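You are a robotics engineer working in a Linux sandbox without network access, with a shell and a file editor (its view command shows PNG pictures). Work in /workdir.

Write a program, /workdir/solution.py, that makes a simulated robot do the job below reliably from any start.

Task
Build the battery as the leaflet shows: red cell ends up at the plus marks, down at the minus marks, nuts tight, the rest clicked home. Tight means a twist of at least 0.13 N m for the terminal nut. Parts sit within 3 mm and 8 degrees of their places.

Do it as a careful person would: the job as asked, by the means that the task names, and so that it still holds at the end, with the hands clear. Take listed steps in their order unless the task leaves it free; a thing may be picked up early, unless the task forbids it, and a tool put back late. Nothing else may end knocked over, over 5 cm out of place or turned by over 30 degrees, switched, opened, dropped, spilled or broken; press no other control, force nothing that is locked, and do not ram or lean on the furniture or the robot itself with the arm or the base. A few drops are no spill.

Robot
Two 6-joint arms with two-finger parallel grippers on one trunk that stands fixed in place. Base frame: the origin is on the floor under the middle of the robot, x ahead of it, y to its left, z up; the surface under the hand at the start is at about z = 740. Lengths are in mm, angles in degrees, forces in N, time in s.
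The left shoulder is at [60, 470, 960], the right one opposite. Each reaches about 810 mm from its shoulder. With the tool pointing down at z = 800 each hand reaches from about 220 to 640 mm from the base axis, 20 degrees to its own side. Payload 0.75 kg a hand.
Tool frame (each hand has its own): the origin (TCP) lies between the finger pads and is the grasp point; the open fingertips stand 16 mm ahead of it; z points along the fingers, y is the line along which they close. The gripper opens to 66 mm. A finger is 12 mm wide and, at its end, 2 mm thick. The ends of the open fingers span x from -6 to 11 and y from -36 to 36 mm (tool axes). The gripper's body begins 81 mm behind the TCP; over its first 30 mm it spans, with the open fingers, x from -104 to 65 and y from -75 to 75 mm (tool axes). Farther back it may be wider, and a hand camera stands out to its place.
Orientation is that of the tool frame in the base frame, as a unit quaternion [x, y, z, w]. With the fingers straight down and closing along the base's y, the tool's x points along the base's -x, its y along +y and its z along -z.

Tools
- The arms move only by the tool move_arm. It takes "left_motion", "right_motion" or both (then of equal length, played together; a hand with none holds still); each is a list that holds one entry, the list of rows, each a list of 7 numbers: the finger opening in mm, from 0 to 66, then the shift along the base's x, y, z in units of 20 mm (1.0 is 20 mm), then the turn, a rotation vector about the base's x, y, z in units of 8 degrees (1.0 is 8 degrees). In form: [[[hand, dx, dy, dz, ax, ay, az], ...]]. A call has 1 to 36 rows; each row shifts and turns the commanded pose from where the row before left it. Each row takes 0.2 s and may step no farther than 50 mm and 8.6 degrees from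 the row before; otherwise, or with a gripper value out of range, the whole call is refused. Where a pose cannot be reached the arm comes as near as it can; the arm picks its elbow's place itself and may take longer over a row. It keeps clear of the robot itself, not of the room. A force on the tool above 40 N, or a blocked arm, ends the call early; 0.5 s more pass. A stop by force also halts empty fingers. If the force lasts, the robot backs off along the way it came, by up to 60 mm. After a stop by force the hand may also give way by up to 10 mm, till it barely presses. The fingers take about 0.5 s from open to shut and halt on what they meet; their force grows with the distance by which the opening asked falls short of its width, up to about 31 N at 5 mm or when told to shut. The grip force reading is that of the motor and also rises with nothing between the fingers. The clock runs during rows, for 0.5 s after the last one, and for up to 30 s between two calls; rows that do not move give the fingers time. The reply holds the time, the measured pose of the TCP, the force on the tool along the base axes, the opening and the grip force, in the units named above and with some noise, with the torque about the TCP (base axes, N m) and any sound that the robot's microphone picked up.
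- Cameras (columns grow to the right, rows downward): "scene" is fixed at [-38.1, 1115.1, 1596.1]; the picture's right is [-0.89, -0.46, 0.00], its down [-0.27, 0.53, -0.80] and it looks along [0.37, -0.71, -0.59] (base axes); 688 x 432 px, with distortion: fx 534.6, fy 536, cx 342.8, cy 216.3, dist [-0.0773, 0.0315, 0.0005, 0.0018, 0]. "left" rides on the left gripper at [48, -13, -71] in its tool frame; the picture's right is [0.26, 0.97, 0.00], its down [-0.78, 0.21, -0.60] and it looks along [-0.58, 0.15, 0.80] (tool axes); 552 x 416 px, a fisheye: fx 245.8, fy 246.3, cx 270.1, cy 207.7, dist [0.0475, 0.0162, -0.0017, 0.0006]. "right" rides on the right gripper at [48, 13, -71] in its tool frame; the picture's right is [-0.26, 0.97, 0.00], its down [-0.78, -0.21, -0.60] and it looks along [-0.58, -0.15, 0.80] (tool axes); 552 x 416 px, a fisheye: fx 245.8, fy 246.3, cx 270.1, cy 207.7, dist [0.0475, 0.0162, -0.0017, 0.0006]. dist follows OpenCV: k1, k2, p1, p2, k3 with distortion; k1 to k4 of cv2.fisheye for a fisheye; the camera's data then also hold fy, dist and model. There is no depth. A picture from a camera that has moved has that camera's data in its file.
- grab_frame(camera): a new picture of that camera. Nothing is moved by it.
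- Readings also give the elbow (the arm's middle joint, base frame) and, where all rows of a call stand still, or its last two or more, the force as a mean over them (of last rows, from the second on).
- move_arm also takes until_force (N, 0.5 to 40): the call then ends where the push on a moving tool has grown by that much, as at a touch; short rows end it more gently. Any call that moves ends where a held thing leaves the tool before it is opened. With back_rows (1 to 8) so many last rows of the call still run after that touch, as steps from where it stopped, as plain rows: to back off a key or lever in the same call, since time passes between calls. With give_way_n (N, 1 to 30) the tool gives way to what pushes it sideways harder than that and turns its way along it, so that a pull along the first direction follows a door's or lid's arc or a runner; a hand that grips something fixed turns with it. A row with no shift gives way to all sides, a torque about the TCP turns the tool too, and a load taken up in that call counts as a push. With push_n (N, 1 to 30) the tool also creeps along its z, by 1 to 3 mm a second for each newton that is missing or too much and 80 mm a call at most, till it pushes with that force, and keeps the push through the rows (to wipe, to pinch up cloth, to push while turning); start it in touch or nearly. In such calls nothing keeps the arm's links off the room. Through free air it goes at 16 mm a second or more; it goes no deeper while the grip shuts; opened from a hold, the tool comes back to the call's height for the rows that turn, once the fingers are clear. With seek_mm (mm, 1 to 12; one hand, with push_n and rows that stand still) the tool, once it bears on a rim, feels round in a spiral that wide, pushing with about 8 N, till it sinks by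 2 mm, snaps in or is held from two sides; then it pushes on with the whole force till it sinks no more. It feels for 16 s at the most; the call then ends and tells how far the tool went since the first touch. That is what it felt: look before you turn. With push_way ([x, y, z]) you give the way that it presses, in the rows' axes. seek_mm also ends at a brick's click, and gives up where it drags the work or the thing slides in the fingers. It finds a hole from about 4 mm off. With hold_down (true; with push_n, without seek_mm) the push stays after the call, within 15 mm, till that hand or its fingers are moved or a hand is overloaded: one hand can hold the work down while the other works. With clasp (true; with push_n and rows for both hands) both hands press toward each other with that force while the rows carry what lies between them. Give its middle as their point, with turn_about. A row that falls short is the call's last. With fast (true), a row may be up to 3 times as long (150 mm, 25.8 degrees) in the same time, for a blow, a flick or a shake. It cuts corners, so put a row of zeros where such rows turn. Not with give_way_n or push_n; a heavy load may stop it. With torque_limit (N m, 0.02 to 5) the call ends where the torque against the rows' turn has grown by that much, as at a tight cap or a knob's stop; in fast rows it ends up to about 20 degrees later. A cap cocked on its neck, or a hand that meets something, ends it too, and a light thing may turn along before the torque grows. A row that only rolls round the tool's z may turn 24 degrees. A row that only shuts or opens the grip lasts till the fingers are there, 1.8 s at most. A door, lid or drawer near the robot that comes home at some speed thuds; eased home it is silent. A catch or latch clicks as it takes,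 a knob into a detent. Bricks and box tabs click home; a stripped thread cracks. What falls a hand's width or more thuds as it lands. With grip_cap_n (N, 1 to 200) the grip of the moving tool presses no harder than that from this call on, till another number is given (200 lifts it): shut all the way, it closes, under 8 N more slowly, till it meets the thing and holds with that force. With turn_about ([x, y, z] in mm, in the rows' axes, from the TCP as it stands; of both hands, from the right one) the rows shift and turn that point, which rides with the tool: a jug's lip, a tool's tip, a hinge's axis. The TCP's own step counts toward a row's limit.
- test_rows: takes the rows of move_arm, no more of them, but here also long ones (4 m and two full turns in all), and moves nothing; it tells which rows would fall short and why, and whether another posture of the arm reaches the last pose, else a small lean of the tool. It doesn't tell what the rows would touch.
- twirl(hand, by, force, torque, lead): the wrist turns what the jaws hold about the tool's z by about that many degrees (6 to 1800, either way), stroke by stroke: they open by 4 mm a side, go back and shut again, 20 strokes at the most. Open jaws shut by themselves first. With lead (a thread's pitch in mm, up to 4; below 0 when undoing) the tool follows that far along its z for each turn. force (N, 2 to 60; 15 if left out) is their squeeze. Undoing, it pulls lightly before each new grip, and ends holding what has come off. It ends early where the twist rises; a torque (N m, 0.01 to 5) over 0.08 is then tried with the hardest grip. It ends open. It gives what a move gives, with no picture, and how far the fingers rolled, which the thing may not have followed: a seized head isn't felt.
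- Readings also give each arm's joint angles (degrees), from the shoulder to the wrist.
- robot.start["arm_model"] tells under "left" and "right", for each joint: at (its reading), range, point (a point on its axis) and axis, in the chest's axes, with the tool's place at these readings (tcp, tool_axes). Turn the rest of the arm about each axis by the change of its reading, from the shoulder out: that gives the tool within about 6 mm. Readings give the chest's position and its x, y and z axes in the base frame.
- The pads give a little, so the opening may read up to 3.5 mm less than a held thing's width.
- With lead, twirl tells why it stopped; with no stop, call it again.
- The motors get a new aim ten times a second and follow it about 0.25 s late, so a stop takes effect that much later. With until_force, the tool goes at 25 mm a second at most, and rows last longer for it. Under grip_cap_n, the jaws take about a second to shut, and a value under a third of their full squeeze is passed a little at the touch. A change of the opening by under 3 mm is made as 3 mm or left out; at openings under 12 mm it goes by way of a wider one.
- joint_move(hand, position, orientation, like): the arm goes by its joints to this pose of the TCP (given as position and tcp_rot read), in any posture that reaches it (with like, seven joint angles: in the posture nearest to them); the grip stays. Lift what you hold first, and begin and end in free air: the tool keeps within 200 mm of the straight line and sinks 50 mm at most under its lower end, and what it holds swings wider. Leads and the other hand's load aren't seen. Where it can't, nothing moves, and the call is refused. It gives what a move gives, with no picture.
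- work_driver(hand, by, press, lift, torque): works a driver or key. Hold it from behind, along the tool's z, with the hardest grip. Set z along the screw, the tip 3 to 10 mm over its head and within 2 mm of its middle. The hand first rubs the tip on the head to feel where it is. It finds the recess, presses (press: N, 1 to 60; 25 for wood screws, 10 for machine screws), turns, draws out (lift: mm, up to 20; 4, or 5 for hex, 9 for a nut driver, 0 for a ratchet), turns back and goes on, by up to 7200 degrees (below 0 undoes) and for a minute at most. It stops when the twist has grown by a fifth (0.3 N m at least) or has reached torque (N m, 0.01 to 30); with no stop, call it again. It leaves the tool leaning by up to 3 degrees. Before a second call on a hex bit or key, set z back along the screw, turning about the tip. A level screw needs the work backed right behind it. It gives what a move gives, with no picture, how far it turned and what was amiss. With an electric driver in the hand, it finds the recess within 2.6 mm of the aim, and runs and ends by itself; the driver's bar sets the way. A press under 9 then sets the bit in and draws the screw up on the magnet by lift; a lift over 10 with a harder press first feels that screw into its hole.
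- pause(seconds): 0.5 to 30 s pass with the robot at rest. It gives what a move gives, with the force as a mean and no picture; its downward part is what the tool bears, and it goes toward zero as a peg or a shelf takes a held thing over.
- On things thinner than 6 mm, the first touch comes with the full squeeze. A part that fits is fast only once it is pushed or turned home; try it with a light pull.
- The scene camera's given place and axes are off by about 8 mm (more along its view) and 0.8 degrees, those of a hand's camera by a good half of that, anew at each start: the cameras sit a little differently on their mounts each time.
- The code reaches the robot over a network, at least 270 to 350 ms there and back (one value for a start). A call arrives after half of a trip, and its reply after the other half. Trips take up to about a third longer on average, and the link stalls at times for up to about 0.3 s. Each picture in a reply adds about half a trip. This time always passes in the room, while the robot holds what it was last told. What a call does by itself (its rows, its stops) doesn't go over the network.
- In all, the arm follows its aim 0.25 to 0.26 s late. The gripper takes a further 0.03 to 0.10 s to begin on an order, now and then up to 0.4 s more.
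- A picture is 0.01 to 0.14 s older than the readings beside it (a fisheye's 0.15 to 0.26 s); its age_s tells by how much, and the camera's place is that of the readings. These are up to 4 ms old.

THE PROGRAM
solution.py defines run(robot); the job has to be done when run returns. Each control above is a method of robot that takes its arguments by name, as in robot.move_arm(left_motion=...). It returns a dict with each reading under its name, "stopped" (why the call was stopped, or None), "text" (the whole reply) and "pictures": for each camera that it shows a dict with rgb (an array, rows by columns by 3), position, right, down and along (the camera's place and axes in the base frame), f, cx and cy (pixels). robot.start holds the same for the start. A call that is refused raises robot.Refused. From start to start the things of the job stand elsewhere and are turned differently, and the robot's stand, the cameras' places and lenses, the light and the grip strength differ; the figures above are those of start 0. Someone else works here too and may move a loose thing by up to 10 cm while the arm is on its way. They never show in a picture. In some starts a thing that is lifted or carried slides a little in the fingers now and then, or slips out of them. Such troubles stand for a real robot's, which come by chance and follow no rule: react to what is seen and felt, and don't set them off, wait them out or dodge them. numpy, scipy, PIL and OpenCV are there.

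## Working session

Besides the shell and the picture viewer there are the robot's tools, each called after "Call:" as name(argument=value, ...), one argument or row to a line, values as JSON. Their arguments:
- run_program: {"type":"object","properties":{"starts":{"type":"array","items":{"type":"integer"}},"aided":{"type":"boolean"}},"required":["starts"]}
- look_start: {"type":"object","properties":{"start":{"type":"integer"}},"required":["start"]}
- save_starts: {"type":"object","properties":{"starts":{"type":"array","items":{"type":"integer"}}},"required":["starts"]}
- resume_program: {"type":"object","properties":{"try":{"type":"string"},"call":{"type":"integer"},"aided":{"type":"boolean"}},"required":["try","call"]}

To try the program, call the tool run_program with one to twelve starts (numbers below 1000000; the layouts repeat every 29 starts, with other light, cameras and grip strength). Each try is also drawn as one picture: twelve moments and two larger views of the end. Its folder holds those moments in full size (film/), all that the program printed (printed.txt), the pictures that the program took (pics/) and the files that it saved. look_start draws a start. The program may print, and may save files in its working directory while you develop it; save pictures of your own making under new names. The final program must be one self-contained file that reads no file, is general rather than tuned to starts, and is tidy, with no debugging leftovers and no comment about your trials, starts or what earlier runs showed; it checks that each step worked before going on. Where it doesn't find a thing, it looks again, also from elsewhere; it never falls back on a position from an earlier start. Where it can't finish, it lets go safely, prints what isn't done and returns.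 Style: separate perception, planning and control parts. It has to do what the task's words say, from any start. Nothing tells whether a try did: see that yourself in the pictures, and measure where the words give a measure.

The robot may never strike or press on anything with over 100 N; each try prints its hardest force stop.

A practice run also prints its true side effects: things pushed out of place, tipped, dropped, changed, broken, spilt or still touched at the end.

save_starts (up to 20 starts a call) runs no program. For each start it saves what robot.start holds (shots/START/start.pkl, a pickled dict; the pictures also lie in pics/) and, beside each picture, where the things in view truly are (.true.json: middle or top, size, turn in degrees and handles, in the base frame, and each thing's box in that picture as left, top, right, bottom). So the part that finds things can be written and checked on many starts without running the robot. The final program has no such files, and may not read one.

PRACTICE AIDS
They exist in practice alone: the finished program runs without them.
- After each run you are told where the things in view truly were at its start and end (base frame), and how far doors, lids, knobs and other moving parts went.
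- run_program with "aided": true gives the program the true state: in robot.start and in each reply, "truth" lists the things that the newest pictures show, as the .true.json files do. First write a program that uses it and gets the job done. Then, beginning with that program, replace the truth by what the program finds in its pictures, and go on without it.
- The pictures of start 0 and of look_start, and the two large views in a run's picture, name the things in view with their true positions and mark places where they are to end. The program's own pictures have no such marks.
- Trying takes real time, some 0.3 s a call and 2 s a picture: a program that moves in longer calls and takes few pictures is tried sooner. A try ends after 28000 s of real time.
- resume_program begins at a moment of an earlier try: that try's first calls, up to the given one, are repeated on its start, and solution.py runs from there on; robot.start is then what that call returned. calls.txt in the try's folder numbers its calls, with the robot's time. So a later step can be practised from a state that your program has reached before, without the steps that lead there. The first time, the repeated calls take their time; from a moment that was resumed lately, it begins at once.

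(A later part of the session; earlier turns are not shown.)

```bash
cd /workdir; cat src/20_vision.py
```

```text
# ======================================================================================
# PERCEPTION 1: pictures, colours and edge fitting
# ======================================================================================

MAT_COLOUR = np.array([140.0, 180.0, 155.0], np.float32)
SWELL = 0.3

# hue from, hue to, least and most saturation, least and most brightness; the mat sets the white point
COLOURS = {
    "red": (-22, 12, 0.42, 1.1, 0.22, 9),
    "orange": (13, 36, 0.42, 1.1, 0.22, 9),
    "peach": (4, 34, 0.25, 1.1, 0.25, 9),
    "amber": (28, 52, 0.50, 1.1, 0.25, 9),
    "yellow": (38, 74, 0.42, 1.1, 0.20, 9),
    "green": (112, 154, 0.38, 1.1, 0.14, 9),
    "teal": (160, 196, 0.40, 1.1, 0.14, 9),
    "blue": (203, 245, 0.42, 1.1, 0.18, 9),
    "slate": (168, 290, 0.03, 0.30, 0.33, 0.85),
    "mat": (118, 162, 0.13, 0.36, 0.30, 9),
    "white": (-999, 999, -1, 0.17, 0.66, 9),
    "steel": (-999, 999, -1, 0.11, 0.42, 9),
    "dark": (-999, 999, -1, 1.1, -1, 0.30),
}


def ramp(x, edge, width):
    return np.clip((x - edge) / width + 0.5, 0, 1)


def hsv_of(rgb):
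    flat = np.ascontiguousarray(rgb, np.float32).reshape(-1, 1, 3) / 255.0
    hsv = cv2.cvtColor(flat, cv2.COLOR_RGB2HSV).reshape(rgb.shape)
    return np.where(hsv[..., 0] > 300, hsv[..., 0] - 360, hsv[..., 0]), hsv[..., 1], hsv[..., 2]


def likeness(hsv, colour):
    """How much (0 to 1) each pixel looks like the named colour."""
    hue, sat, val = hsv
    h0, h1, s0, s1, v0, v1 = COLOURS[colour]
    return (ramp(hue, h0, 8) * ramp(-hue, -h1, 8) * ramp(sat, s0, 0.14) * ramp(-sat, -s1, 0.1)
            * ramp(val, v0, 0.1) * ramp(-val, -v1, 0.16))


def shade(rgb, kind):
    """A value for each pixel that falls by 1 or more across a clear edge of this kind."""
    if kind in ("hole", "bright"):
        return np.log(rgb.sum(-1) + 20) * (-1.4 if kind == "hole" else 4.0)
    if kind == "warm":
        return 14 * (rgb[..., 0] - rgb[..., 1]) / (rgb.sum(-1) + 90)
    return -5 * hsv_of(rgb)[1] if kind == "pale" else likeness(hsv_of(rgb), kind)


def mat_colour(rgb):
    """The colour that the green mat has in a raw picture; None if little of it shows."""
    pixels = rgb[::4, ::4].reshape(-1, 3).astype(np.float32) + 1
    logs = np.log(pixels)
    a, b = logs[:, 1] - logs[:, 0], logs[:, 1] - logs[:, 2]
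    green = (a + b > 0.17) & (a > 0) & (a < 0.6) & (b > -0.1) & (b < 0.35) & (pixels[:, 1] > 60)
    counts, a_edges, b_edges = np.histogram2d(a[green], b[green], 40, ((0, 0.8), (-0.3, 0.5)))
    i, j = np.unravel_index(cv2.GaussianBlur(counts, (0, 0), 1.2).argmax(), counts.shape)
    mat = green & (np.abs(a - a_edges[i] - 0.01) < 0.06) & (np.abs(b - b_edges[j] - 0.01) < 0.06)
    return np.median(pixels[mat], 0) if mat.mean() > 0.08 else None


class View:
    """A colour-balanced picture of a hand camera, its lens, the camera's pose and the bodies that block its sight."""

    def __init__(self, picture, eye, mat, blinds=(), side=None, motors=None):
        self.eye, self.blinds, self.layers = eye, list(blinds), {}
        self.side, self.motors = side, motors
        self.rgb = cv2.GaussianBlur(picture["rgb"].astype(np.float32) * (MAT_COLOUR / mat), (0, 0), 0.6)
        self.focal = np.array([picture["f"], picture.get("fy", picture["f"])])
        self.centre = np.array([picture["cx"], picture["cy"]])
        self.dist = np.asarray(picture["dist"], float)
        self.size = np.array(self.rgb.shape[1::-1])

    def hsv(self):
        return hsv_of(self.rgb)

    def without_picture(self):
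        bare = copy.copy(self)
        bare.rgb, bare.hsv, bare.layers = None, None, None
        return bare

    def layer(self, kind):
        """A blurred map that is high on the inner side of edges of this kind."""
        if kind not in self.layers:
            raw = self.rgb / 100 if kind == "any" else shade(self.rgb, kind) * (1 if kind in COLOURS else 0.6)
            self.layers[kind] = cv2.GaussianBlur(raw.astype(np.float32), (0, 0), 1.2)
        return self.layers[kind]

    def lens(self, p):
        """Pixels of points given in the camera's frame."""
        k = self.dist
        radial = np.maximum(np.hypot(p[..., 0], p[..., 1]), 1e-9)
        angle = np.arctan2(radial, p[..., 2])
        a2 = np.minimum(angle * angle, 3.0)
        xy = p[..., :2] * (angle * (1 + a2 * (k[0] + a2 * (k[1] + a2 * (k[2] + a2 * k[3])))) / radial)[..., None]
        return xy * self.focal + self.centre

    def project(self, points):
        return self.lens(carry(inverse(self.eye), points))

    def rays(self, pixels):
        """Unit directions, in the outer frame, of n x 2 pixels."""
        flat = ((np.asarray(pixels, float) - self.centre) / self.focal).reshape(-1, 1, 2)
        xy = cv2.fisheye.undistortPoints(flat, np.eye(3), self.dist).reshape(-1, 2)
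        return unit(np.column_stack([xy, np.ones(len(xy))])) @ self.eye[:3, :3].T

    def on_level(self, pixels, z):
        """Where the rays of these pixels meet the level plane at height z."""
        rays = self.rays(pixels)
        return self.eye[:3, 3] + rays * ((z - self.eye[2, 3]) / np.minimum(rays[:, 2:], -1e-3))

    def inside(self, pixels, border=4):
        within = ((pixels > border) & (pixels < self.size - 1 - border)).all(-1)
        return within & (np.linalg.norm(pixels - self.size / 2, axis=-1) < 0.505 * self.size[0] - border)

    def sees(self, points, others=(), margin=1.0):
        """Which points lie in the picture with nothing in front of them."""
        seen = self.inside(self.project(points))
        for solid in self.blinds + list(others):
            seen &= ~solid.hides(self.eye[:3, 3], points, margin)
        return seen

    def sample(self, pixels, image=None):
        image = self.rgb if image is None else image
        flat = pixels.reshape(-1, 2).astype(np.float32)
        rows = np.concatenate([flat, np.zeros((512 - len(flat) % 512, 2), np.float32)]).reshape(-1, 512, 2)
        values = cv2.remap(image, rows, None, cv2.INTER_LINEAR, borderMode=cv2.BORDER_REPLICATE)
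        return values.reshape(-1, *image.shape[2:])[:len(flat)].reshape(*pixels.shape[:-1], *image.shape[2:])


class Edges:
    """Points on a body's edges: place, direction along and across (outward), and the kind of contrast.

    A kind is the colour on the inner side; "hole" is darker inside, "bright" lighter, "pale" greyer,
    "warm" redder. A kind with a question mark is only preferred: a shiny face mirrors what is near it.
    """

    def __init__(self, points=None, along=None, across=None, kind="any"):
        self.points = np.zeros((0, 3)) if points is None else np.asarray(points, float)
        self.along = np.broadcast_to(np.zeros(3) if along is None else along, self.points.shape)
        self.across = np.broadcast_to(np.zeros(3) if across is None else across, self.points.shape)
        self.kinds = np.broadcast_to(np.asarray(kind, "U8"), len(self.points))

    def __len__(self):
        return len(self.points)

    def __getitem__(self, keep):
        return Edges(self.points[keep], self.along[keep], self.across[keep], self.kinds[keep])

    def __add__(self, other):
        return Edges(*(np.concatenate([getattr(self, name), getattr(other, name)])
                       for name in ("points", "along", "across", "kinds")))

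    def moved(self, frame):
        rot = frame[:3, :3].T
        return Edges(carry(frame, self.points), self.along @ rot, self.across @ rot, self.kinds)

    def unhidden(self, eye, solids, margin=-0.4):
        keep = np.ones(len(self), bool)
        for solid in solids:
            keep &= ~solid.hides(eye, self.points, margin)
        return self[keep]

    def in_picture(self, view):
        """Pixels and outward pixel normals of edges given in the view's outer frame."""
        pixels = view.project(self.points)
        along = unit(view.project(self.points + 0.1 * self.along) - pixels)
        normals = along[:, ::-1] * [1, -1]
        outward = ((view.project(self.points + 0.1 * self.across) - pixels) * normals).sum(1)
        return pixels, normals * np.where(outward < 0, -1, 1)[:, None]


def line_edges(a, b, across, kind, spacing=2.0):
    a, b = np.asarray(a, float), np.asarray(b, float)
    count = max(2, int(norm(b - a) / spacing))
    shares = (np.arange(count) + 1.0) / (count + 1)
    return Edges(a + shares[:, None] * (b - a), unit(b - a), unit(across), kind)


def ring_edges(centre, radius, kind, count=24, inward=False):
    angles = (np.arange(count) + 0.5) * 2 * np.pi / count
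    out = np.column_stack([np.cos(angles), np.sin(angles), np.zeros(count)])
    return Edges(centre + radius * out, np.cross(EZ, out), -out if inward else out, kind)


def frame_edges(xs, ys, z, kind, spacing=2.0):
    """The four sides of a level rectangle."""
    edges = Edges()
    for end, sign in ((0, -1), (1, 1)):
        edges += line_edges([xs[end], ys[0], z], [xs[end], ys[1], z], sign * EX, kind, spacing)
        edges += line_edges([xs[0], ys[end], z], [xs[1], ys[end], z], sign * EY, kind, spacing)
    return edges


def rod_sides(eye, x, y, radius, zs, kind, spacing=2.0):
    """The two straight outlines of an upright cylinder, as seen from eye."""
    to_eye = np.array([eye[0] - x, eye[1] - y, 0.0])
    edges = Edges()
    if norm(to_eye) > radius * 1.3:
        for sign in (-1, 1):
            out = bearing(heading(to_eye) + sign * math.degrees(math.acos(radius / norm(to_eye))))
            foot = np.array([x, y, 0.0]) + radius * out
            edges += line_edges(foot + zs[0] * EZ, foot + zs[1] * EZ, out, kind, spacing)
    return edges


def rod_rim(eye, centre, radius, up, kind, count=24, near_kind=None):
    """The rim of an upright cylinder's end (up: 1 top, -1 bottom) where it is outline, else as near_kind."""
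    ring = ring_edges(np.asarray(centre, float), radius, kind, count)
    facing = (unit(eye - ring.points) * ring.across).sum(1)
    if (eye[2] - centre[2]) * up > 0:
        edges = ring[facing < 0.03]
        if near_kind:
            edges += ring_edges(np.asarray(centre, float), radius, near_kind, count)[facing > 0.12]
        return edges
    return Edges(ring.points, ring.along, ring.across + up * EZ, kind)[facing > 0.03]


def rod_edges(eye, radius, zs, kind, count=24, near_kind=None):
    """The whole outline of a cylinder round the z axis."""
    return (rod_sides(eye, 0, 0, radius, zs, kind) + rod_rim(eye, zs[0] * EZ, radius, -1, kind, count, near_kind)
            + rod_rim(eye, zs[1] * EZ, radius, 1, kind, count, near_kind))


def bore_edges(eye, x, y, radius, zs, kind, count=18):
    """The outline of what shows through a round hole."""
    edges = Edges()
    for z, other in (zs, zs[::-1]):
        ring = ring_edges(np.array([x, y, z]), radius, kind, count, inward=True)
        through = ring.points + (eye - ring.points) * (other - z) / (eye[2] - z + 1e-6)
        edges += ring[np.hypot(through[:, 0] - x, through[:, 1] - y) < radius + 0.1]
    return edges


def box_edges(eye, xs, ys, zs, kind, crease=None, spacing=2.0):
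    """The outline of a box as seen from eye; with crease, also the edges between two visible faces."""
    limits = np.array([xs, ys, zs], float)
    faces = {(axis, end): (eye[axis] - limits[axis, end]) * (2 * end - 1) for axis in range(3) for end in (0, 1)}
    edges = Edges()
    for first, second in itertools.combinations(faces, 2):
        shown = int(faces[first] > 0) + int(faces[second] > 0)
        if first[0] == second[0] or not shown or (shown == 2 and not crease):
            continue
        if shown == 2 and min(faces[first], faces[second]) < 0.15 * norm(eye - limits.mean(1)):
            continue
        ends, across = limits.T.copy(), np.zeros(3)
        for axis, end in (first, second):
            ends[:, axis], across[axis] = limits[axis, end], 2 * end - 1
        if shown == 2:
            across[second[0]] = 0
        edges += line_edges(*ends, across, kind if shown == 1 else crease, spacing)
    return edges


def contrast(inner, outer, kinds):
    """How well (0 to 1) the colours on the two sides of each edge suit its kind."""
    suits = np.ones(inner.shape[:-1], np.float32)
    for kind in np.unique(kinds[kinds != "any"]):
        rows, name = kinds == kind, kind.rstrip("?")
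        suits[rows] = np.clip(shade(inner[rows], name) - shade(outer[rows], name), 0 if name == kind else 0.5, 1)
    return suits


def search_edges(view, pixels, normals, kinds, reach, lenience):
    """Along each normal, the offset in pixels of the best suited edge, and how sure it is (0 to 1)."""
    offsets = np.arange(-2 * reach - 4, 2 * reach + 4.5) / 2
    line = pixels[:, None] + offsets[None, :, None] * normals[:, None]
    sideways = (normals[:, ::-1] * [1, -1])[:, None]
    profile = sum(view.sample(line + step * sideways) for step in (-1.2, 0, 1.2)) / 3
    slope = np.linalg.norm(profile[:, 5:-3] - profile[:, 3:-5], axis=-1)
    offsets = offsets[4:-4]
    sure = np.maximum(contrast(profile[:, :-8], profile[:, 8:], kinds), lenience) * slope / (slope + 8)
    peak = np.zeros_like(sure, bool)
    peak[:, 1:-1] = (slope[:, 1:-1] >= slope[:, :-2]) & (slope[:, 1:-1] > slope[:, 2:])
    merit = sure * peak * np.sqrt(slope) * np.exp(-0.5 * (offsets / (0.8 * reach + 0.5))**2)
    best = np.clip(merit.argmax(1), 1, len(offsets) - 2)
    rows = np.arange(len(best))
    before, at, after = (slope[rows, best + k] for k in (-1, 0, 1))
    fine = np.clip(0.5 * (before - after) / np.minimum(before - 2 * at + after, -1e-6), -0.5, 0.5)
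    return offsets[best] + 0.5 * fine, (sure * peak)[rows, best]


class Fit:
    """A fitted pose, its covariance in its own frame, and how sure each of the expected edges is there."""

    def __init__(self, frame, covariance, sure=(0.0,)):
        self.pose, self.covariance, self.found = frame, covariance, int(np.count_nonzero(sure))
        self.expected, self.support = len(sure), self.found / len(sure)
        self.merit = 0.5 * (self.support + float(np.mean(sure))) + 0.0015 * min(self.found, 80)

    def good(self, support=0.55, found=12):
        return self.support >= support and self.found >= found


def best_fit(fits):
    return max(fits, key=lambda fit: fit.merit)


def visible_edges(view, shape, frame, others=()):
    """The edges of a shape at this pose that the view should show, in the shape's own frame.

    Edges that run away from the eye are thinned out as much as they look shortened.
    """
    eye = carry(inverse(frame), view.eye[:3, 3])
    edges = shape(eye)
    lengths = np.linalg.norm(np.cross(edges.along, unit(edges.points - eye)), axis=1)
    edges = edges[np.diff(np.round(np.cumsum(lengths)), prepend=0) > 0]
    return edges[view.sees(carry(frame, edges.points), others)] if len(edges) else edges


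def scan(view, shape, frames, shifts, others=()):
    """Tries each pose at each shift; returns the best score and pose."""
    best = (-1.0, frames[0])
    for frame in frames:
        edges = visible_edges(view, shape, frame, others)
        if len(edges) < 6:
            continue
        edges = edges[np.linspace(0, len(edges) - 1, min(len(edges), 90)).astype(int)].moved(frame)
        normals = edges.in_picture(view)[1]
        pixels = view.project(edges.points[None] + shifts[:, None])
        score = np.zeros(len(shifts))
        for kind in np.unique(edges.kinds):
            rows, layer = edges.kinds == kind, view.layer(kind.rstrip("?"))
            step = (view.sample(pixels[:, rows] - 2.2 * normals[rows], layer)
                    - view.sample(pixels[:, rows] + 2.2 * normals[rows], layer))
            step = np.minimum(np.linalg.norm(step, axis=-1), 0.4) if kind == "any" else np.clip(step, -0.4, 0.8)
            score += step.sum(1) / (len(edges) + 20)
        if score.max() > best[0]:
            best = (float(score.max()), shifted(frame, shifts[score.argmax()]))
    return best


def grid(step, *reaches):
    """Shifts on a regular grid; each reach is a vector out to the grid's border."""
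    spans = [np.linspace(-1, 1, 2 * int(math.ceil(norm(reach) / step)) + 1) for reach in reaches]
    return np.array(list(itertools.product(*spans))) @ np.array(reaches, float)


def fit_pose(sights, start, spread, expect=None, reaches=(5, 3, 2), others=(), lenience=0.0):
    """Moves a body from start until its edges lie on those of the pictures.

    sights lists (view, shape) pairs. spread holds the six deviations, or the covariance, of the
    pose that is expected (start, unless given), in the body's own frame. Blur makes light things
    look a little larger or smaller; that swell is fitted along with the pose. With lenience, edges
    of the wrong colours count a little as well.
    """
    expect = start if expect is None else expect
    spread = np.asarray(spread, float)
    prior = np.eye(7) / SWELL**2
    prior[:6, :6] = np.linalg.inv(spread if spread.ndim == 2 else np.diag(spread**2))
    frame, swell = start, 0.0
    for reach in reaches:
        marks = []
        for view, shape in sights:
            edges = visible_edges(view, shape, frame, others)
            if len(edges):
                pixels, normals = edges.moved(frame).in_picture(view)
                offset, sure = search_edges(view, pixels, normals, edges.kinds, reach, lenience)
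                marks.append((view, edges, pixels + offset[:, None] * normals, normals, sure * (sure > 0.2)))
        if not marks:
            return Fit(frame, np.linalg.inv(prior)[:6, :6])
        sure = np.concatenate([mark[4] for mark in marks])
        kinds = np.concatenate([mark[1].kinds for mark in marks])
        swells = np.where(np.isin(kinds, ("hole", "dark", "dark?")), -1.0, kinds != "any")

        def misses(trial):
            return swell * swells + np.concatenate([((view.project(carry(trial, edges.points)) - at) * normals).sum(1)
                                                    for view, edges, at, normals, _ in marks])

        miss = misses(frame)
        slopes = np.column_stack([(misses(frame @ nudge(0.05 * axis)) - miss) / 0.05 for axis in np.eye(6)] + [swells])
        for scale in (0.6, 0.4, 0.3, 0.25):
            weights = sure / (1 + (miss / (scale * reach))**2)**2 / 0.7**2
            normal = slopes.T @ (weights[:, None] * slopes) + prior
            pull = slopes.T @ (weights * miss) + prior @ np.r_[offset_of(frame, expect), swell]
            step = -np.linalg.solve(normal, pull)
            frame, swell = frame @ nudge(step[:6]), swell + step[6]
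            miss = misses(frame)
    return Fit(frame, np.linalg.inv(normal)[:6, :6], sure * (np.abs(miss) < 1.2))
```

```bash
cd /workdir; cat src/30_parts.py src/45_survey.py
```

```text
# ======================================================================================
# PERCEPTION 3: the parts' shapes. A part's frame lies in the middle of its underside as
# it is fitted; the housing's x points to the socket
# ======================================================================================

DECK = 44.0
ROWS = (-74.75, -49.0, -20.3, 5.4)
HOLES = [(x, y) for x in ROWS for y in (-12.85, 12.85)]
STUDS = (-61.85, -7.45)
STUD_TOP = 92.0
BLOCK_MIDDLE = sum(STUDS) / 2
FUSE_SLOT, BOARD_SLOT, SOCKET, SOCKET_TOP = 37.65, 58.45, 79.55, 55.2

HOUSING_SOLIDS = [Solid.box((-91, 91), (-27.5, 27.5), (0, DECK - 1)),
                  Solid.box((SOCKET - 4.4, SOCKET + 4.4), (-10, 10), (DECK, SOCKET_TOP)),
                  *(Solid.rod(x, 0, 4.5, (DECK, 63)) for x in STUDS),
                  *(Solid.rod(x, 0, 2.6, (63, STUD_TOP)) for x in STUDS)]
SPACER_LIPS = [Solid.box((end * 51.5, end * 53.5), (-25, 25), (7, 13)) for end in (-1, 1)]
DISC_SOLIDS = [Solid.rod(0, 0, 22.5, (0, 2)), Solid.rod(0, 0, 7.6, (2, 11))]
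NUT_SOLIDS = [Solid.rod(0, 0, 9.5, (4, 14)), Solid.rod(0, 0, 6.5, (0, 4))]
FUSE_SOLIDS = [Solid.box((-4.5, 4.5), (-14.5, 14.5), (0, 21.3)), Solid.box((-0.5, 0.5), (-12.5, 12.5), (-12.6, 0))]


def housing_shape(eye):
    edges = frame_edges((-91, 91), (-27.5, 27.5), DECK, "any", 5)
    for x, y in HOLES:
        edges += ring_edges(np.array([x, y, DECK - 0.8]), 10.97, "hole", 20)
    edges += frame_edges((FUSE_SLOT - 1.6, FUSE_SLOT + 1.6), (-12.95, 12.95), DECK - 0.8, "hole", 2.5)
    edges += frame_edges((BOARD_SLOT - 4.3, BOARD_SLOT + 4.3), (-16.4, 16.4), DECK - 0.8, "hole", 2.5)
    edges += box_edges(eye, (SOCKET - 4.4, SOCKET + 4.4), (-9.95, 9.95), (DECK, SOCKET_TOP), "amber", "bright")
    for x, y in itertools.product((-91, 91), (-27.5, 27.5)):
        edges += line_edges([x, y, 4], [x, y, DECK], [np.sign(x), np.sign(y), 0], "any", 5)
    return edges.unhidden(eye, HOUSING_SOLIDS)


def cell_shape(eye):
    steep = unit(eye - 35 * EZ)[2]
    red = "warm" if steep < -0.6 else "red"
    edges = rod_sides(eye, 0, 0, 10.5, (8, 56), "teal?" if abs(steep) > 0.7 else "teal", 3)
    edges += rod_sides(eye, 0, 0, 10.5, (59, 69.5), red) + rod_rim(eye, 69.4 * EZ, 10.5, 1, red, 20)
    edges += rod_rim(eye, 0.4 * EZ, 10.5, -1, "teal?" if steep < -0.3 else "teal", 18)
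    band = ring_edges(58.3 * EZ, 10.5, red, 20)
    edges += Edges(band.points, band.along, -EZ, red)[(unit(eye - band.points) * band.across).sum(1) > 0.12]
    if unit(eye - 70 * EZ)[2] > 0.3:
        edges += ring_edges(70.2 * EZ, 4.1, "red", 12, inward=True)
    if unit(eye)[2] < -0.3:
        edges += ring_edges(0 * EZ, 9.0, "pale", 20)
    return edges


def spacer_shape(eye):
    edges = box_edges(eye, (-56, 56), (-27.5, 27.5), (0, 7), "yellow", spacing=4)
    for x, y in HOLES:
        edges += bore_edges(eye, x - BLOCK_MIDDLE, y, 11.1, (0, 7), "yellow", 14)
    return edges.unhidden(eye, SPACER_LIPS, 0.6)


def disc_shape(eye):
    edges = rod_edges(eye, 22.5, (0, 2), "orange", 36) + rod_edges(eye, 7.6, (2, 11), "dark?", 20)
    return edges.unhidden(eye, DISC_SOLIDS)


def nut_shape(eye):
    edges = rod_edges(eye, 9.5, (4, 14), "yellow?", 24, "bright?")
    edges += rod_sides(eye, 0, 0, 6.5, (0, 4), "any") + rod_rim(eye, 0 * EZ, 6.5, -1, "any", 16, "any")
    for z, up, radius in ((14, 1, 2.55), (0, -1, 3.0)):
        if unit(eye - z * EZ)[2] * up > 0.3:
            edges += ring_edges(z * EZ, radius, "hole?", 10)
    return edges.unhidden(eye, NUT_SOLIDS)


def cover_shape(eye):
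    return box_edges(eye, (-56, 56), (-27.5, 27.5), (0, 30), "blue", spacing=3)


def fuse_shape(eye):
    edges = box_edges(eye, (-4.5, 4.5), (-14.4, 14.4), (0, 21.3), "peach", spacing=1.5)
    for ys in ((-12.5, -4.5), (4.5, 12.5)):
        blade = box_edges(eye, (-0.5, 0.5), ys, (-12.6, 0), "steel?", spacing=1.5)
        edges += blade[blade.points[:, 2] < -1.5]
    return edges.unhidden(eye, FUSE_SOLIDS[:1])


def board_shape(eye):
    edges = box_edges(eye, (-3.75, 3.75), (-15.8, 15.8), (0.2, 41.9), "green?", spacing=1.5)
    if unit(eye - 42 * EZ)[2] > 0.3:
        for y in (-10.5, -3.5, 3.5, 10.5):
            edges += frame_edges((-1.85, 1.85), (y - 1.85, y + 1.85), 42.15, "bright", 1.2)
    return edges


def loose_board_shape(eye):
    """A standing board has its foot in a holder. A lying one shows two chips, which are nearer to its top."""
    edges, face = board_shape(eye), unit(eye - 21 * EZ)[0]
    edges.kinds = np.where(edges.kinds == "green?", "green", edges.kinds)
    if unit(eye - 42 * EZ)[2] > 0.3:
        edges.kinds = np.where(edges.points[:, 2] > 36, edges.kinds, "any")
        edges = edges[edges.points[:, 2] > 20]
    for y in (-7, 7) if abs(face) > 0.6 else ():
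        chip = frame_edges((22.4, 32.1), (y - 3.9, y + 3.9), math.copysign(3.9, -face), "hole", 1.5)
        edges += chip.moved(pose(rot=turn(-EY * 90)))
    return edges


def cap_shape(eye):
    return box_edges(eye, (-7.3, 7.3), (-12.8, 12.8), (0, 15.9), "red", spacing=1.5)


Mark = collections.namedtuple("Mark", "colour least most height")
Pinch = collections.namedtuple("Pinch", "point axis width leans cost")
STEEP, ANY_LEAN = range(-60, 61, 10), range(-180, 180, 15)
UPRIGHT, UPSIDE_DOWN, ON_FACE = np.eye(3), turn(EX * 180), turn(EY * 90)


class Kind:
    """A kind of part.

    marks are its blobs as seen from afar (areas in mm2). rests are the ways in which it may be
    found, the usual one first, each with the cost of putting it down that way. A pinch is a place
    where the fingers can take it, the axis along which they close and the angles by which the hand
    may lean about that axis. Across it the hand may lean by most_cant.
    """

    def __init__(self, name, shape, solids, marks, rests, pinches, is_round=False, tilts=False, held_shape=None,
                 most_cant=15):
        self.name, self.shape, self.held_shape, self.solids = name, shape, held_shape or shape, solids
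        self.marks, self.pinches, self.is_round, self.tilts, self.most_cant = marks, pinches, is_round, tilts, most_cant
        self.corners = np.vstack([solid.corners for solid in solids])
        self.middle = (self.corners.min(0) + self.corners.max(0)) / 2
        self.radius = np.linalg.norm(self.corners - self.middle, axis=1).max()
        self.is_long = self.radius > 50
        self.twins = [flat_pose((0, 0, 0), yaw) for yaw in range(0, 360, 15 if is_round else 180)]
        self.rests = [(pose([*(-rot @ self.middle)[:2], -(self.corners @ rot[2]).min()], rot), cost)
                      for rot, cost in rests]

    def bottom(self, frame):
        return carry(frame, self.corners)[:, 2].min()


def pinches_along(xs, z, leans):
    return [Pinch((x, 0, z), EY, 55, leans, abs(x) * 0.04) for x in xs]


HOUSING = Kind("housing", housing_shape, HOUSING_SOLIDS, [Mark("slate", 3000, 22000, 30)], [(UPRIGHT, 0)],
               pinches_along((0, 20), 24, STEEP)
               + [Pinch(bearing(way + 90) * 5 + [STUDS[1], 0, 54], bearing(way), 9, (30, 42, 54), 2)
                  for way in range(0, 360, 15)])
HOUSING.twins = HOUSING.twins[:1]
CELL = Kind("cell", cell_shape, [Solid.rod(0, 0, 10.5, (0, 70))],
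            [Mark("red", 200, 700, 70), Mark("teal", 600, 1700, 12)], [(UPRIGHT, 0), (UPSIDE_DOWN, 0), (ON_FACE, 20)],
            [Pinch((0, 0, 61), EY, 21, range(-90, 91, 15), 0), Pinch((0, 0, 9), EY, 21, range(90, 271, 15), 0)],
            is_round=True)
SPACER = Kind("spacer", spacer_shape, [Solid.box((-56, 56), (-27.5, 27.5), (0, 7)), *SPACER_LIPS],
              [Mark("yellow", 1500, 7000, 12)], [(UPRIGHT, 0)], pinches_along((-40, -20, 0, 20, 40), 5, STEEP),
              tilts=True, most_cant=5)
DISC = Kind("disc", disc_shape, DISC_SOLIDS, [Mark("orange", 750, 2000, 4)], [(UPRIGHT, 0)],
            [Pinch((0, 0, 8), EY, 15, STEEP, 0)], is_round=True, tilts=True)
NUT = Kind("nut", nut_shape, NUT_SOLIDS, [Mark("yellow", 170, 560, 12)], [(UPRIGHT, 0), (UPSIDE_DOWN, 6), (ON_FACE, 6)],
           [Pinch((0, 0, 9), EY, 19, ANY_LEAN, 0)], is_round=True)
COVER = Kind("cover", cover_shape, [Solid.box((-56, 56), (-27.5, 27.5), (0, 30))], [Mark("blue", 3500, 11000, 24)],
             [(UPRIGHT, 0)], pinches_along((-40, -20, 0, 20, 40), 16, STEEP), most_cant=10)
FUSE = Kind("fuse", fuse_shape, FUSE_SOLIDS, [Mark("orange", 330, 900, 6)], [(ON_FACE, 0), (UPRIGHT, math.inf)],
            [Pinch((0, 0, 13), EY, 29, [*range(-135, 136, 15), -50, -40, 40, 50], 0)])
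BOARD = Kind("board", loose_board_shape, [Solid.box((-3.9, 3.9), (-16, 16), (0, 42))], [Mark("green", 120, 1400, 32)],
             [(UPRIGHT, 20), (ON_FACE, 0)],
             [Pinch((0, 0, 35), EX, 7.8, STEEP, 0), Pinch((0, 0, 33), EY, 32, ANY_LEAN, 1)], held_shape=board_shape)
CAP = Kind("cap", cap_shape, [Solid.box((-7.5, 7.5), (-13, 13), (0, 16))], [Mark("red", 200, 800, 11)], [(UPRIGHT, 0)],
           [Pinch((0, 0, 10), EY, 26, STEEP, 0), Pinch((0, 0, 10), EX, 15, STEEP, 0.5)])
LOOSE_KINDS = (CELL, SPACER, DISC, NUT, COVER, FUSE, BOARD, CAP)


class Seat:
    """A part's place in the housing.

    The part first meets the rest when it is travel above that place, and it is safely in below caught.
    It is let go release above it, by a hand that leans most_lean at the most. Some parts have to be
    pushed until they click.
    """

    def __init__(self, name, kind, at, travel, caught, rot=UPRIGHT, release=0, most_lean=46, clicks=False):
        self.name, self.kind, self.pose = name, kind, pose(at, rot)
        self.travel, self.caught, self.release = travel, caught, release
        self.most_lean, self.clicks = most_lean, clicks


FUSE_SEAT = Seat("fuse", FUSE, (FUSE_SLOT, 0, DECK), 12.6, 8.5, most_lean=56, clicks=True)
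SEATS = [
    *(Seat("plus cell", CELL, (x, y, 4), DECK - 4, 25, release=14) for x, y in HOLES if x in ROWS[0::2]),
    *(Seat("minus cell", CELL, (x, y, 74), DECK - 4, 25, UPSIDE_DOWN, 14) for x, y in HOLES if x in ROWS[1::2]),
    Seat("spacer", SPACER, (BLOCK_MIDDLE, 0, 64), STUD_TOP - 64, 16),
    *(Seat("disc", DISC, (x, 0, 74), STUD_TOP - 74, 11) for x in STUDS),
    *(Seat("nut", NUT, (x, 0, 85), STUD_TOP - 85, 7.8, most_lean=4) for x in STUDS),
    Seat("cover", COVER, (BLOCK_MIDDLE, 0, 72), 7, 6, clicks=True),
    FUSE_SEAT,
    Seat("board", BOARD, (BOARD_SLOT, 0, 26), DECK - 26, 11.5, clicks=True),
    Seat("cap", CAP, (SOCKET, 0, DECK), SOCKET_TOP - DECK, 7, clicks=True),
]


# ======================================================================================
# PERCEPTION 5: what lies where on the table, and where there is room
# ======================================================================================

TABLE_X, TABLE_Y = (185.0, 800.0), (-640.0, 680.0)
TALLEST = 105
# Nothing of a colour stands higher than this above the table
COLOUR_HEIGHTS = {"teal": 76, "red": 76, "green": 46, "yellow": 38, "blue": 33, "orange": 26, "white": 16, "mat": 0}
Blob = collections.namedtuple("Blob", "colour pixel size on_mat whole")


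class Glance:
    """What is kept of a picture: its coloured blobs and, for each pixel, how high the thing there can be."""

    def __init__(self, view, known=()):
        masks = {colour: (likeness(view.hsv, colour) > 0.5).astype(np.uint8) for colour in [*COLOUR_HEIGHTS, "slate"]}
        heights = np.full(view.rgb.shape[:2], TALLEST, np.uint8)
        for colour, height in COLOUR_HEIGHTS.items():
            heights[masks[colour] > 0] = height
        self.heights = cv2.dilate(cv2.medianBlur(heights, 5), np.ones((3, 3), np.uint8))
        hidden = cv2.morphologyEx((view.hsv[2] < 0.24).astype(np.uint8), cv2.MORPH_OPEN, np.ones((13, 13), np.uint8))
        self.blobs = [blob for colour, mask in masks.items() if colour not in ("white", "mat")
                      for blob in self.find_blobs(colour, mask, masks["mat"], hidden)]
        if self.blobs and known:
            floor = view.on_level([blob.pixel for blob in self.blobs], TABLE)
            behind = np.any([solid.hides(view.eye[:3, 3], floor, 4) for solid in known], 0)
            self.blobs = list(itertools.compress(self.blobs, ~behind))
        self.view = view.without_picture()

    @staticmethod
    def find_blobs(colour, mask, mat, hidden):
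        if colour == "slate":
            mask = cv2.morphologyEx(mask, cv2.MORPH_OPEN, np.ones((2, 2), np.uint8))
        joined = cv2.morphologyEx(mask, cv2.MORPH_CLOSE, np.ones((5, 5) if colour == "slate" else (3, 3), np.uint8))
        count, labels, stats, middles = cv2.connectedComponentsWithStats(joined)
        for label in range(1, count):
            x, y, w, h, size = stats[label]
            if size >= 14:
                window = np.s_[max(y - 6, 0):y + h + 6, max(x - 6, 0):x + w + 6]
                blob = (labels[window] == label).astype(np.uint8)
                rim = cv2.dilate(blob, np.ones((11, 11), np.uint8)) > blob
                cut = min(x, y) < 2 or x + w > mask.shape[1] - 2 or y + h > mask.shape[0] - 2
                yield Blob(colour, middles[label], size, mat[window][rim].mean() > 0.1,
                           not cut and hidden[window][rim].mean() < 0.06)

    def shows_free(self, points):
        pixels = self.view.project(points)
        columns, rows = np.clip(np.round(pixels).astype(int), 0, self.view.size - 1).T
        return self.view.inside(pixels) & (points[:, 2] - TABLE > self.heights[rows, columns])

    def spots(self, mark):
        """Each blob that suits a mark, with its place and the uncertainty of that."""
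        for blob in self.blobs:
            if blob.colour == mark.colour:
                at = self.view.on_level([blob.pixel], TABLE + mark.height)[0]
                ray = at - self.view.eye[:3, 3]
                area = blob.size * (norm(ray) / self.view.focal[0])**2
                if (TABLE_X[0] < at[0] < TABLE_X[1] and TABLE_Y[0] < at[1] < TABLE_Y[1] and -ray[2] > 0.45 * norm(ray)
                        and mark.least * (1 if blob.whole else 0.4) < area < mark.most):
                    yield blob, at, (4 + 0.02 * norm(ray)**2 / -ray[2] + 0.1 * math.sqrt(area)) * (2 - blob.whole)


class Table:
    """All glances at the table so far."""

    def __init__(self):
        self.glances = []

    def free(self, points):
        """Which points some picture shows to be in free air."""
        free = points[:, 2] - TABLE > TALLEST
        for glance in reversed(self.glances):
            if free.all():
                break
            free[~free] = glance.shows_free(points[~free])
        return free

    def candidates(self, kind):
        """Places where such a part seems to lie, with how well the pictures agree on each, best first."""
        found = []
        for rank, mark in enumerate(kind.marks):
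            spots = sorted(((spread, index, blob, at) for index, glance in enumerate(self.glances)
                            for blob, at, spread in glance.spots(mark)), key=lambda spot: spot[0])
            while spots:
                near = [norm(at - spots[0][3]) < spots[0][0] + spread for spread, _, _, at in spots]
                group = list(itertools.compress(spots, near))
                spots = [spot for spot, taken in zip(spots, near) if not taken]
                at = np.average([spot[3] for spot in group], 0, [spot[0]**-2 for spot in group])
                seen = {spot[1] for spot in group}
                against = [index for index, glance in enumerate(self.glances)
                           if index not in seen and glance.shows_free(at[None] - mark.height * 0.4 * EZ)[0]]
                votes = min(len(seen), 3) + any(spot[2].on_mat for spot in group) - 1.5 * rank
                found.append((votes - min(len(against), 3), at))
        return sorted(found, key=lambda candidate: -candidate[0])

    def forget(self, kind, at, radius):
        for glance, mark in itertools.product(self.glances, kind.marks):
            gone = [id(blob) for blob, place, spread in glance.spots(mark) if norm((place - at)[:2]) < radius + spread]
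            glance.blobs = [blob for blob in glance.blobs if id(blob) not in gone]
```

```bash
cd /workdir; cat src/48_scene.py
```

```text
# ======================================================================================
# PERCEPTION 6: exact poses of parts on the table, in the hand and in the housing
# ======================================================================================

VIEW_SPREAD = np.diag([1.5, 1.5, 1.5, 0.7, 0.7, 0.7])**2
LENIENCE = 0.28


def best_starts(scans, count=8):
    return [start for _, start in sorted(scans, key=lambda scanned: -scanned[0])[:count]]


def fit_roughly(view, kind, start, shifts, turns):
    """Fits a part from a rough pose that may be off by so many mm and degrees about its middle."""
    spread = spread_about(start, carry(start, kind.middle), shifts, turns)
    return fit_pose([(view, kind.shape)], start, spread, reaches=(8, 5, 3, 2))


def find_part(view, kind, spot, reach=16.0):
    """The best fit of a part around a spot of the table, however it rests."""
    step = 2.0 + kind.radius / 60
    shifts = grid(step, reach * EX, reach * EY)
    fits = []
    for rest, _ in kind.rests:
        period = 1 if kind.is_round and abs(rest[2, 2]) > 0.5 else 360
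        period = 180 if period == 360 and len(kind.twins) == 2 and abs(rest[2, 2]) > 0.5 else period
        lifts = (0, 13) if kind.tilts or kind is NUT and period == 1 else (0,)
        frames = [flat_pose([*spot[:2], TABLE + lift], yaw) @ rest for lift in lifts
                  for yaw in np.arange(0, period, min(12, 350 / kind.radius))]
        starts = [scan(view, kind.shape, frames, shifts)[1]]
        if kind.tilts:
            middle = carry(starts[0], kind.middle)
            frames = [turned_about(starts[0], turn(bearing(way) * tilt), middle)
                      for way in range(0, 360, 45) for tilt in (10, 20)]
            starts.append(scan(view, kind.shape, frames, grid(2, 4 * EX, 4 * EY, 4 * EZ))[1])
        tilt = 10 if kind.tilts else 2.5
        fits += [fit_roughly(view, kind, start, (10, 10, 8), (tilt, tilt, 10)) for start in starts]
    fit = best_fit(fits)
    if kind is HOUSING or fit.good(0.72):
        return fit
    leaning = find_leaning(view, kind, spot)
    return leaning if leaning.good(0.7) and leaning.merit > fit.merit + 0.08 else fit


def find_leaning(view, kind, spot, level=TABLE + 10, doubt=8):
    """The best fit of a part that has fallen and lies on or against something, at about this level."""
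    if kind.is_round:
        rots = [turn(bearing(way) * tilt) for tilt in range(6, 180, 12)
                for way in np.arange(0, 360, 13 / math.sin(math.radians(tilt)))]
    else:
        tilts = [0 * EX] + [bearing(way) * 16 for way in range(0, 360, 60)]
        rots = [turn(tilt) @ turn(EZ * yaw) @ rest[:3, :3]
                for rest, _ in kind.rests for yaw in range(0, 360, 12) for tilt in tilts]
    reach, scans = doubt + 0.6 * min(kind.radius, 40), []
    shifts = grid(3, reach * EX, reach * EY)
    for rot in rots:
        height = level - ((kind.corners - kind.middle) @ rot[2]).min()
        middle = view.on_level([view.project(spot)], height)[0]
        scans.append(scan(view, kind.shape, [pose(middle - rot @ kind.middle, rot)], shifts))
    return best_fit(fit_roughly(view, kind, start, (10, 10, 10), (10, 10, 10)) for start in best_starts(scans))


def find_askew(view, seat, housing):
    """The best fit of a part that sits askew on its seat or has fallen over there."""
    kind, frame, rise = seat.kind, housing @ seat.pose, max(seat.travel, 20)
    middle = carry(frame, kind.middle)
    tilts = [0 * EX] + [bearing(way) * tilt for way in range(0, 360, 45) for tilt in (8, 16)]
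    frames = [turned_about(frame, turn(tilt) @ turn(EZ * yaw), middle)
              for tilt in tilts for yaw in ([0] if kind.is_round else range(-10, 11, 5))]
    shifts = grid(2.2, 11 * EX, 11 * EY, rise / 2 * EZ) + rise / 2 * EZ
    starts = best_starts(scan(view, kind.shape, [each], shifts) for each in frames)
    fits = [fit_roughly(view, kind, start, (6, 6, 8), (8, 8, 8)) for start in starts]
    if not kind.is_long:
        under = carry(housing, [*seat.pose[:2, 3], np.clip(seat.pose[2, 3], DECK, 76)])
        fits.append(find_leaning(view, kind, under + 8 * EZ, under[2], 18))
    return best_fit(fits)


def refit(view, kind, fit):
    """Takes one more view of a part that is thought to lie still."""
    start = scan(view, kind.shape, [fit.pose], grid(1.5, 6 * EX, 6 * EY))[1]
    return fit_pose([(view, kind.shape)], start, fit.covariance + VIEW_SPREAD, fit.pose)


def levelled(kind, fit):
    """The pose set straight if the part seems to rest on a level surface."""
    frame, middle = fit.pose, carry(fit.pose, kind.middle)
    up = max((sign * axis for axis in frame[:3, :3].T for sign in (-1, 1)), key=lambda axis: axis[2])
    if kind.is_round and abs(frame[2, 2]) < 0.1:
        return turned_about(frame, turn_onto(frame[:3, 2], frame[:3, 2] * [1, 1, 0]), middle)
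    return turned_about(frame, turn_onto(up, EZ), middle) if angle_between(up, EZ) < 5 else frame


def fit_in_hand(view, tool, load, others=()):
    """The pose of a held part in the tool's frame. Between the pads it can slide and swing, and it may sit askew."""
    shape, expect = load.kind.held_shape, tool @ load.pose

    def fit_from(start, shifts, turns):
        spread = spread_about(load.pose, TIP, shifts, turns)
        return fit_pose([(view, shape)], start, spread, expect, others=others, lenience=LENIENCE)

    def search(skews, swings, spread):
        frames = [tool @ turned_about(load.pose, turn(EX * skew) @ turn(EY * swing), TIP - 4 * EZ)
                  for skew in skews for swing in swings]
        shifts = grid(1.2, 11 * tool[:3, 0], 11 * tool[:3, 2])
        starts = best_starts((scan(view, shape, [frame], shifts, others) for frame in frames), 4)
        return best_fit(fit_from(start, *spread) for start in starts)

    fit = fit_from(expect, (1.5, 0.3, 1.5), (1.0, 2.0, 0.8))
    for enough, skews, reach, spread in ((0.88, [0], 32, ((5, 0.4, 5), (1.5, 16, 1))),
                                         (0.7, [-15, -10, -5, 5, 10, 15], 12, ((4, 2, 4), (10, 8, 2))),
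                                         (0.55, [0], 92, ((5, 0.4, 5), (1.5, 46, 1)))):
        if fit.merit < enough:
            other = search(skews, range(-reach, reach + 1, 4), spread)
            fit = other if other.good(0.7) and other.merit > fit.merit + 0.06 else fit
    fit.pose = inverse(tool) @ fit.pose
    return fit


def nut_way_up(view, tool, load):
    """The held nut the way up that it looks, if one of its ends shows: its top is plain, its foot has a collar."""
    flipped = load._replace(pose=turned_about(load.pose, turn(EY * 180), carry(load.pose, 9 * EZ)))
    sight = unit(carry(inverse(tool), view.eye[:3, 3]) - TIP)
    foot_shows, top_shows = sorted((load, flipped), key=lambda option: option.pose[:3, 2] @ sight)
    if top_shows.pose[:3, 2] @ sight < 0.5:
        return load
    spokes = [[bearing(way) * radius + 14 * EZ for radius in np.arange(4.2, 8.1, 0.5)] for way in range(0, 360, 15)]
    pixels = view.project(carry(tool @ fit_in_hand(view, tool, top_shows).pose, spokes))
    unevenness = np.percentile(np.ptp(np.log(view.sample(pixels).sum(-1) + 20), axis=1), 65)
    return top_shows if unevenness < 0.3 else foot_shows


def fit_offered(view, kind, frame, tool):
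    """The pose of a part that the other hand holds out in front of this tool."""
    start = scan(view, kind.held_shape, [frame], grid(1.2, 10 * tool[:3, 0], 10 * tool[:3, 1]))[1]
    return fit_pose([(view, kind.held_shape)], start, [3, 3, 3, 1.2, 1.2, 1.2], frame, lenience=LENIENCE)


class Scene:
    """What is known: the table, the motors' offsets, the housing's pose and the parts in it."""

    def __init__(self):
        self.table, self.calibration = Table(), Calibration()
        self.fitted, self.laid = [], []

    @property
    def housing(self):
        return self.calibration.housing

    def bodies(self):
        return [(HOUSING, pose())] + [(seat.kind, seat.pose) for seat in self.fitted]

    def assembly_solids(self):
        return [solid for kind, frame in self.bodies() for solid in placed(kind.solids, self.housing @ frame)]

    def laid_solids(self):
        return [solid for kind, frame in self.laid for solid in placed(kind.solids, frame)]

    def assembly_shape(self, eye, also=()):
        bodies = self.bodies() + list(also)
        solids = [placed(kind.solids, frame) for kind, frame in bodies]
        edges = Edges()
        for index, (kind, frame) in enumerate(bodies):
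            others = itertools.chain(*solids[:index], *solids[index + 1:])
            edges += kind.shape(carry(inverse(frame), eye)).moved(frame).unhidden(eye, others, 0.7)
        return edges

    def fit_housing(self, view, reach=0.0, swing=0.0, others=()):
        """Fits the housing with the parts in it, within so many mm and degrees of where it was."""
        start = self.housing
        if reach:
            frames = [start @ flat_pose((0, 0, 0), yaw) for yaw in np.arange(-swing, swing + 1, 4)]
            start = scan(view, self.assembly_shape, frames, grid(2.5, reach * EX, reach * EY), others)[1]
        shift, spin = np.sqrt(self.calibration.doubt(view.side)) + [2.0, 0.7]
        spread = [shift + 3, shift + 3, shift, spin, spin, spin + 3]
        return fit_pose([(view, self.assembly_shape)], start, spread, reaches=(8, 5, 3, 2), others=others)

    def follow_housing(self, view, start, others):
        """Fits the housing where it was in the last picture or, failing that, a little aside."""
        sights = [(view, self.assembly_shape)]
        fit = fit_pose(sights, start, [1.5, 1.5, 1, 0.4, 0.4, 0.6], others=others)
        if fit.good(0.6, 25):
            return fit
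        frames = [start @ flat_pose((0, 0, 0), yaw) for yaw in range(-6, 7, 2)]
        start = scan(view, self.assembly_shape, frames, grid(1.5, 9 * EX, 9 * EY), others)[1]
        moved = fit_pose(sights, start, [3, 3, 2, 0.4, 0.4, 2], reaches=(6, 3, 2), others=others)
        return moved if moved.support > fit.support + 0.15 else fit

    def fit_in_seat(self, view, seat, housing):
        """Fits a part in its seat or on its way into it."""
        frame = housing @ seat.pose
        others = [solid.moved(housing @ at) for kind, at in self.bodies() for solid in kind.solids]
        start = scan(view, seat.kind.shape, [frame], np.outer(np.arange(0, seat.travel + 2, 1.5), EZ), others)[1]
        home, above = (fit_pose([(view, seat.kind.shape)], at, [0.5, 0.5, 4, 1.5, 1.5, 1], others=others)
                       for at in (frame, start))
        return above if above.merit > home.merit + 0.1 else home
```

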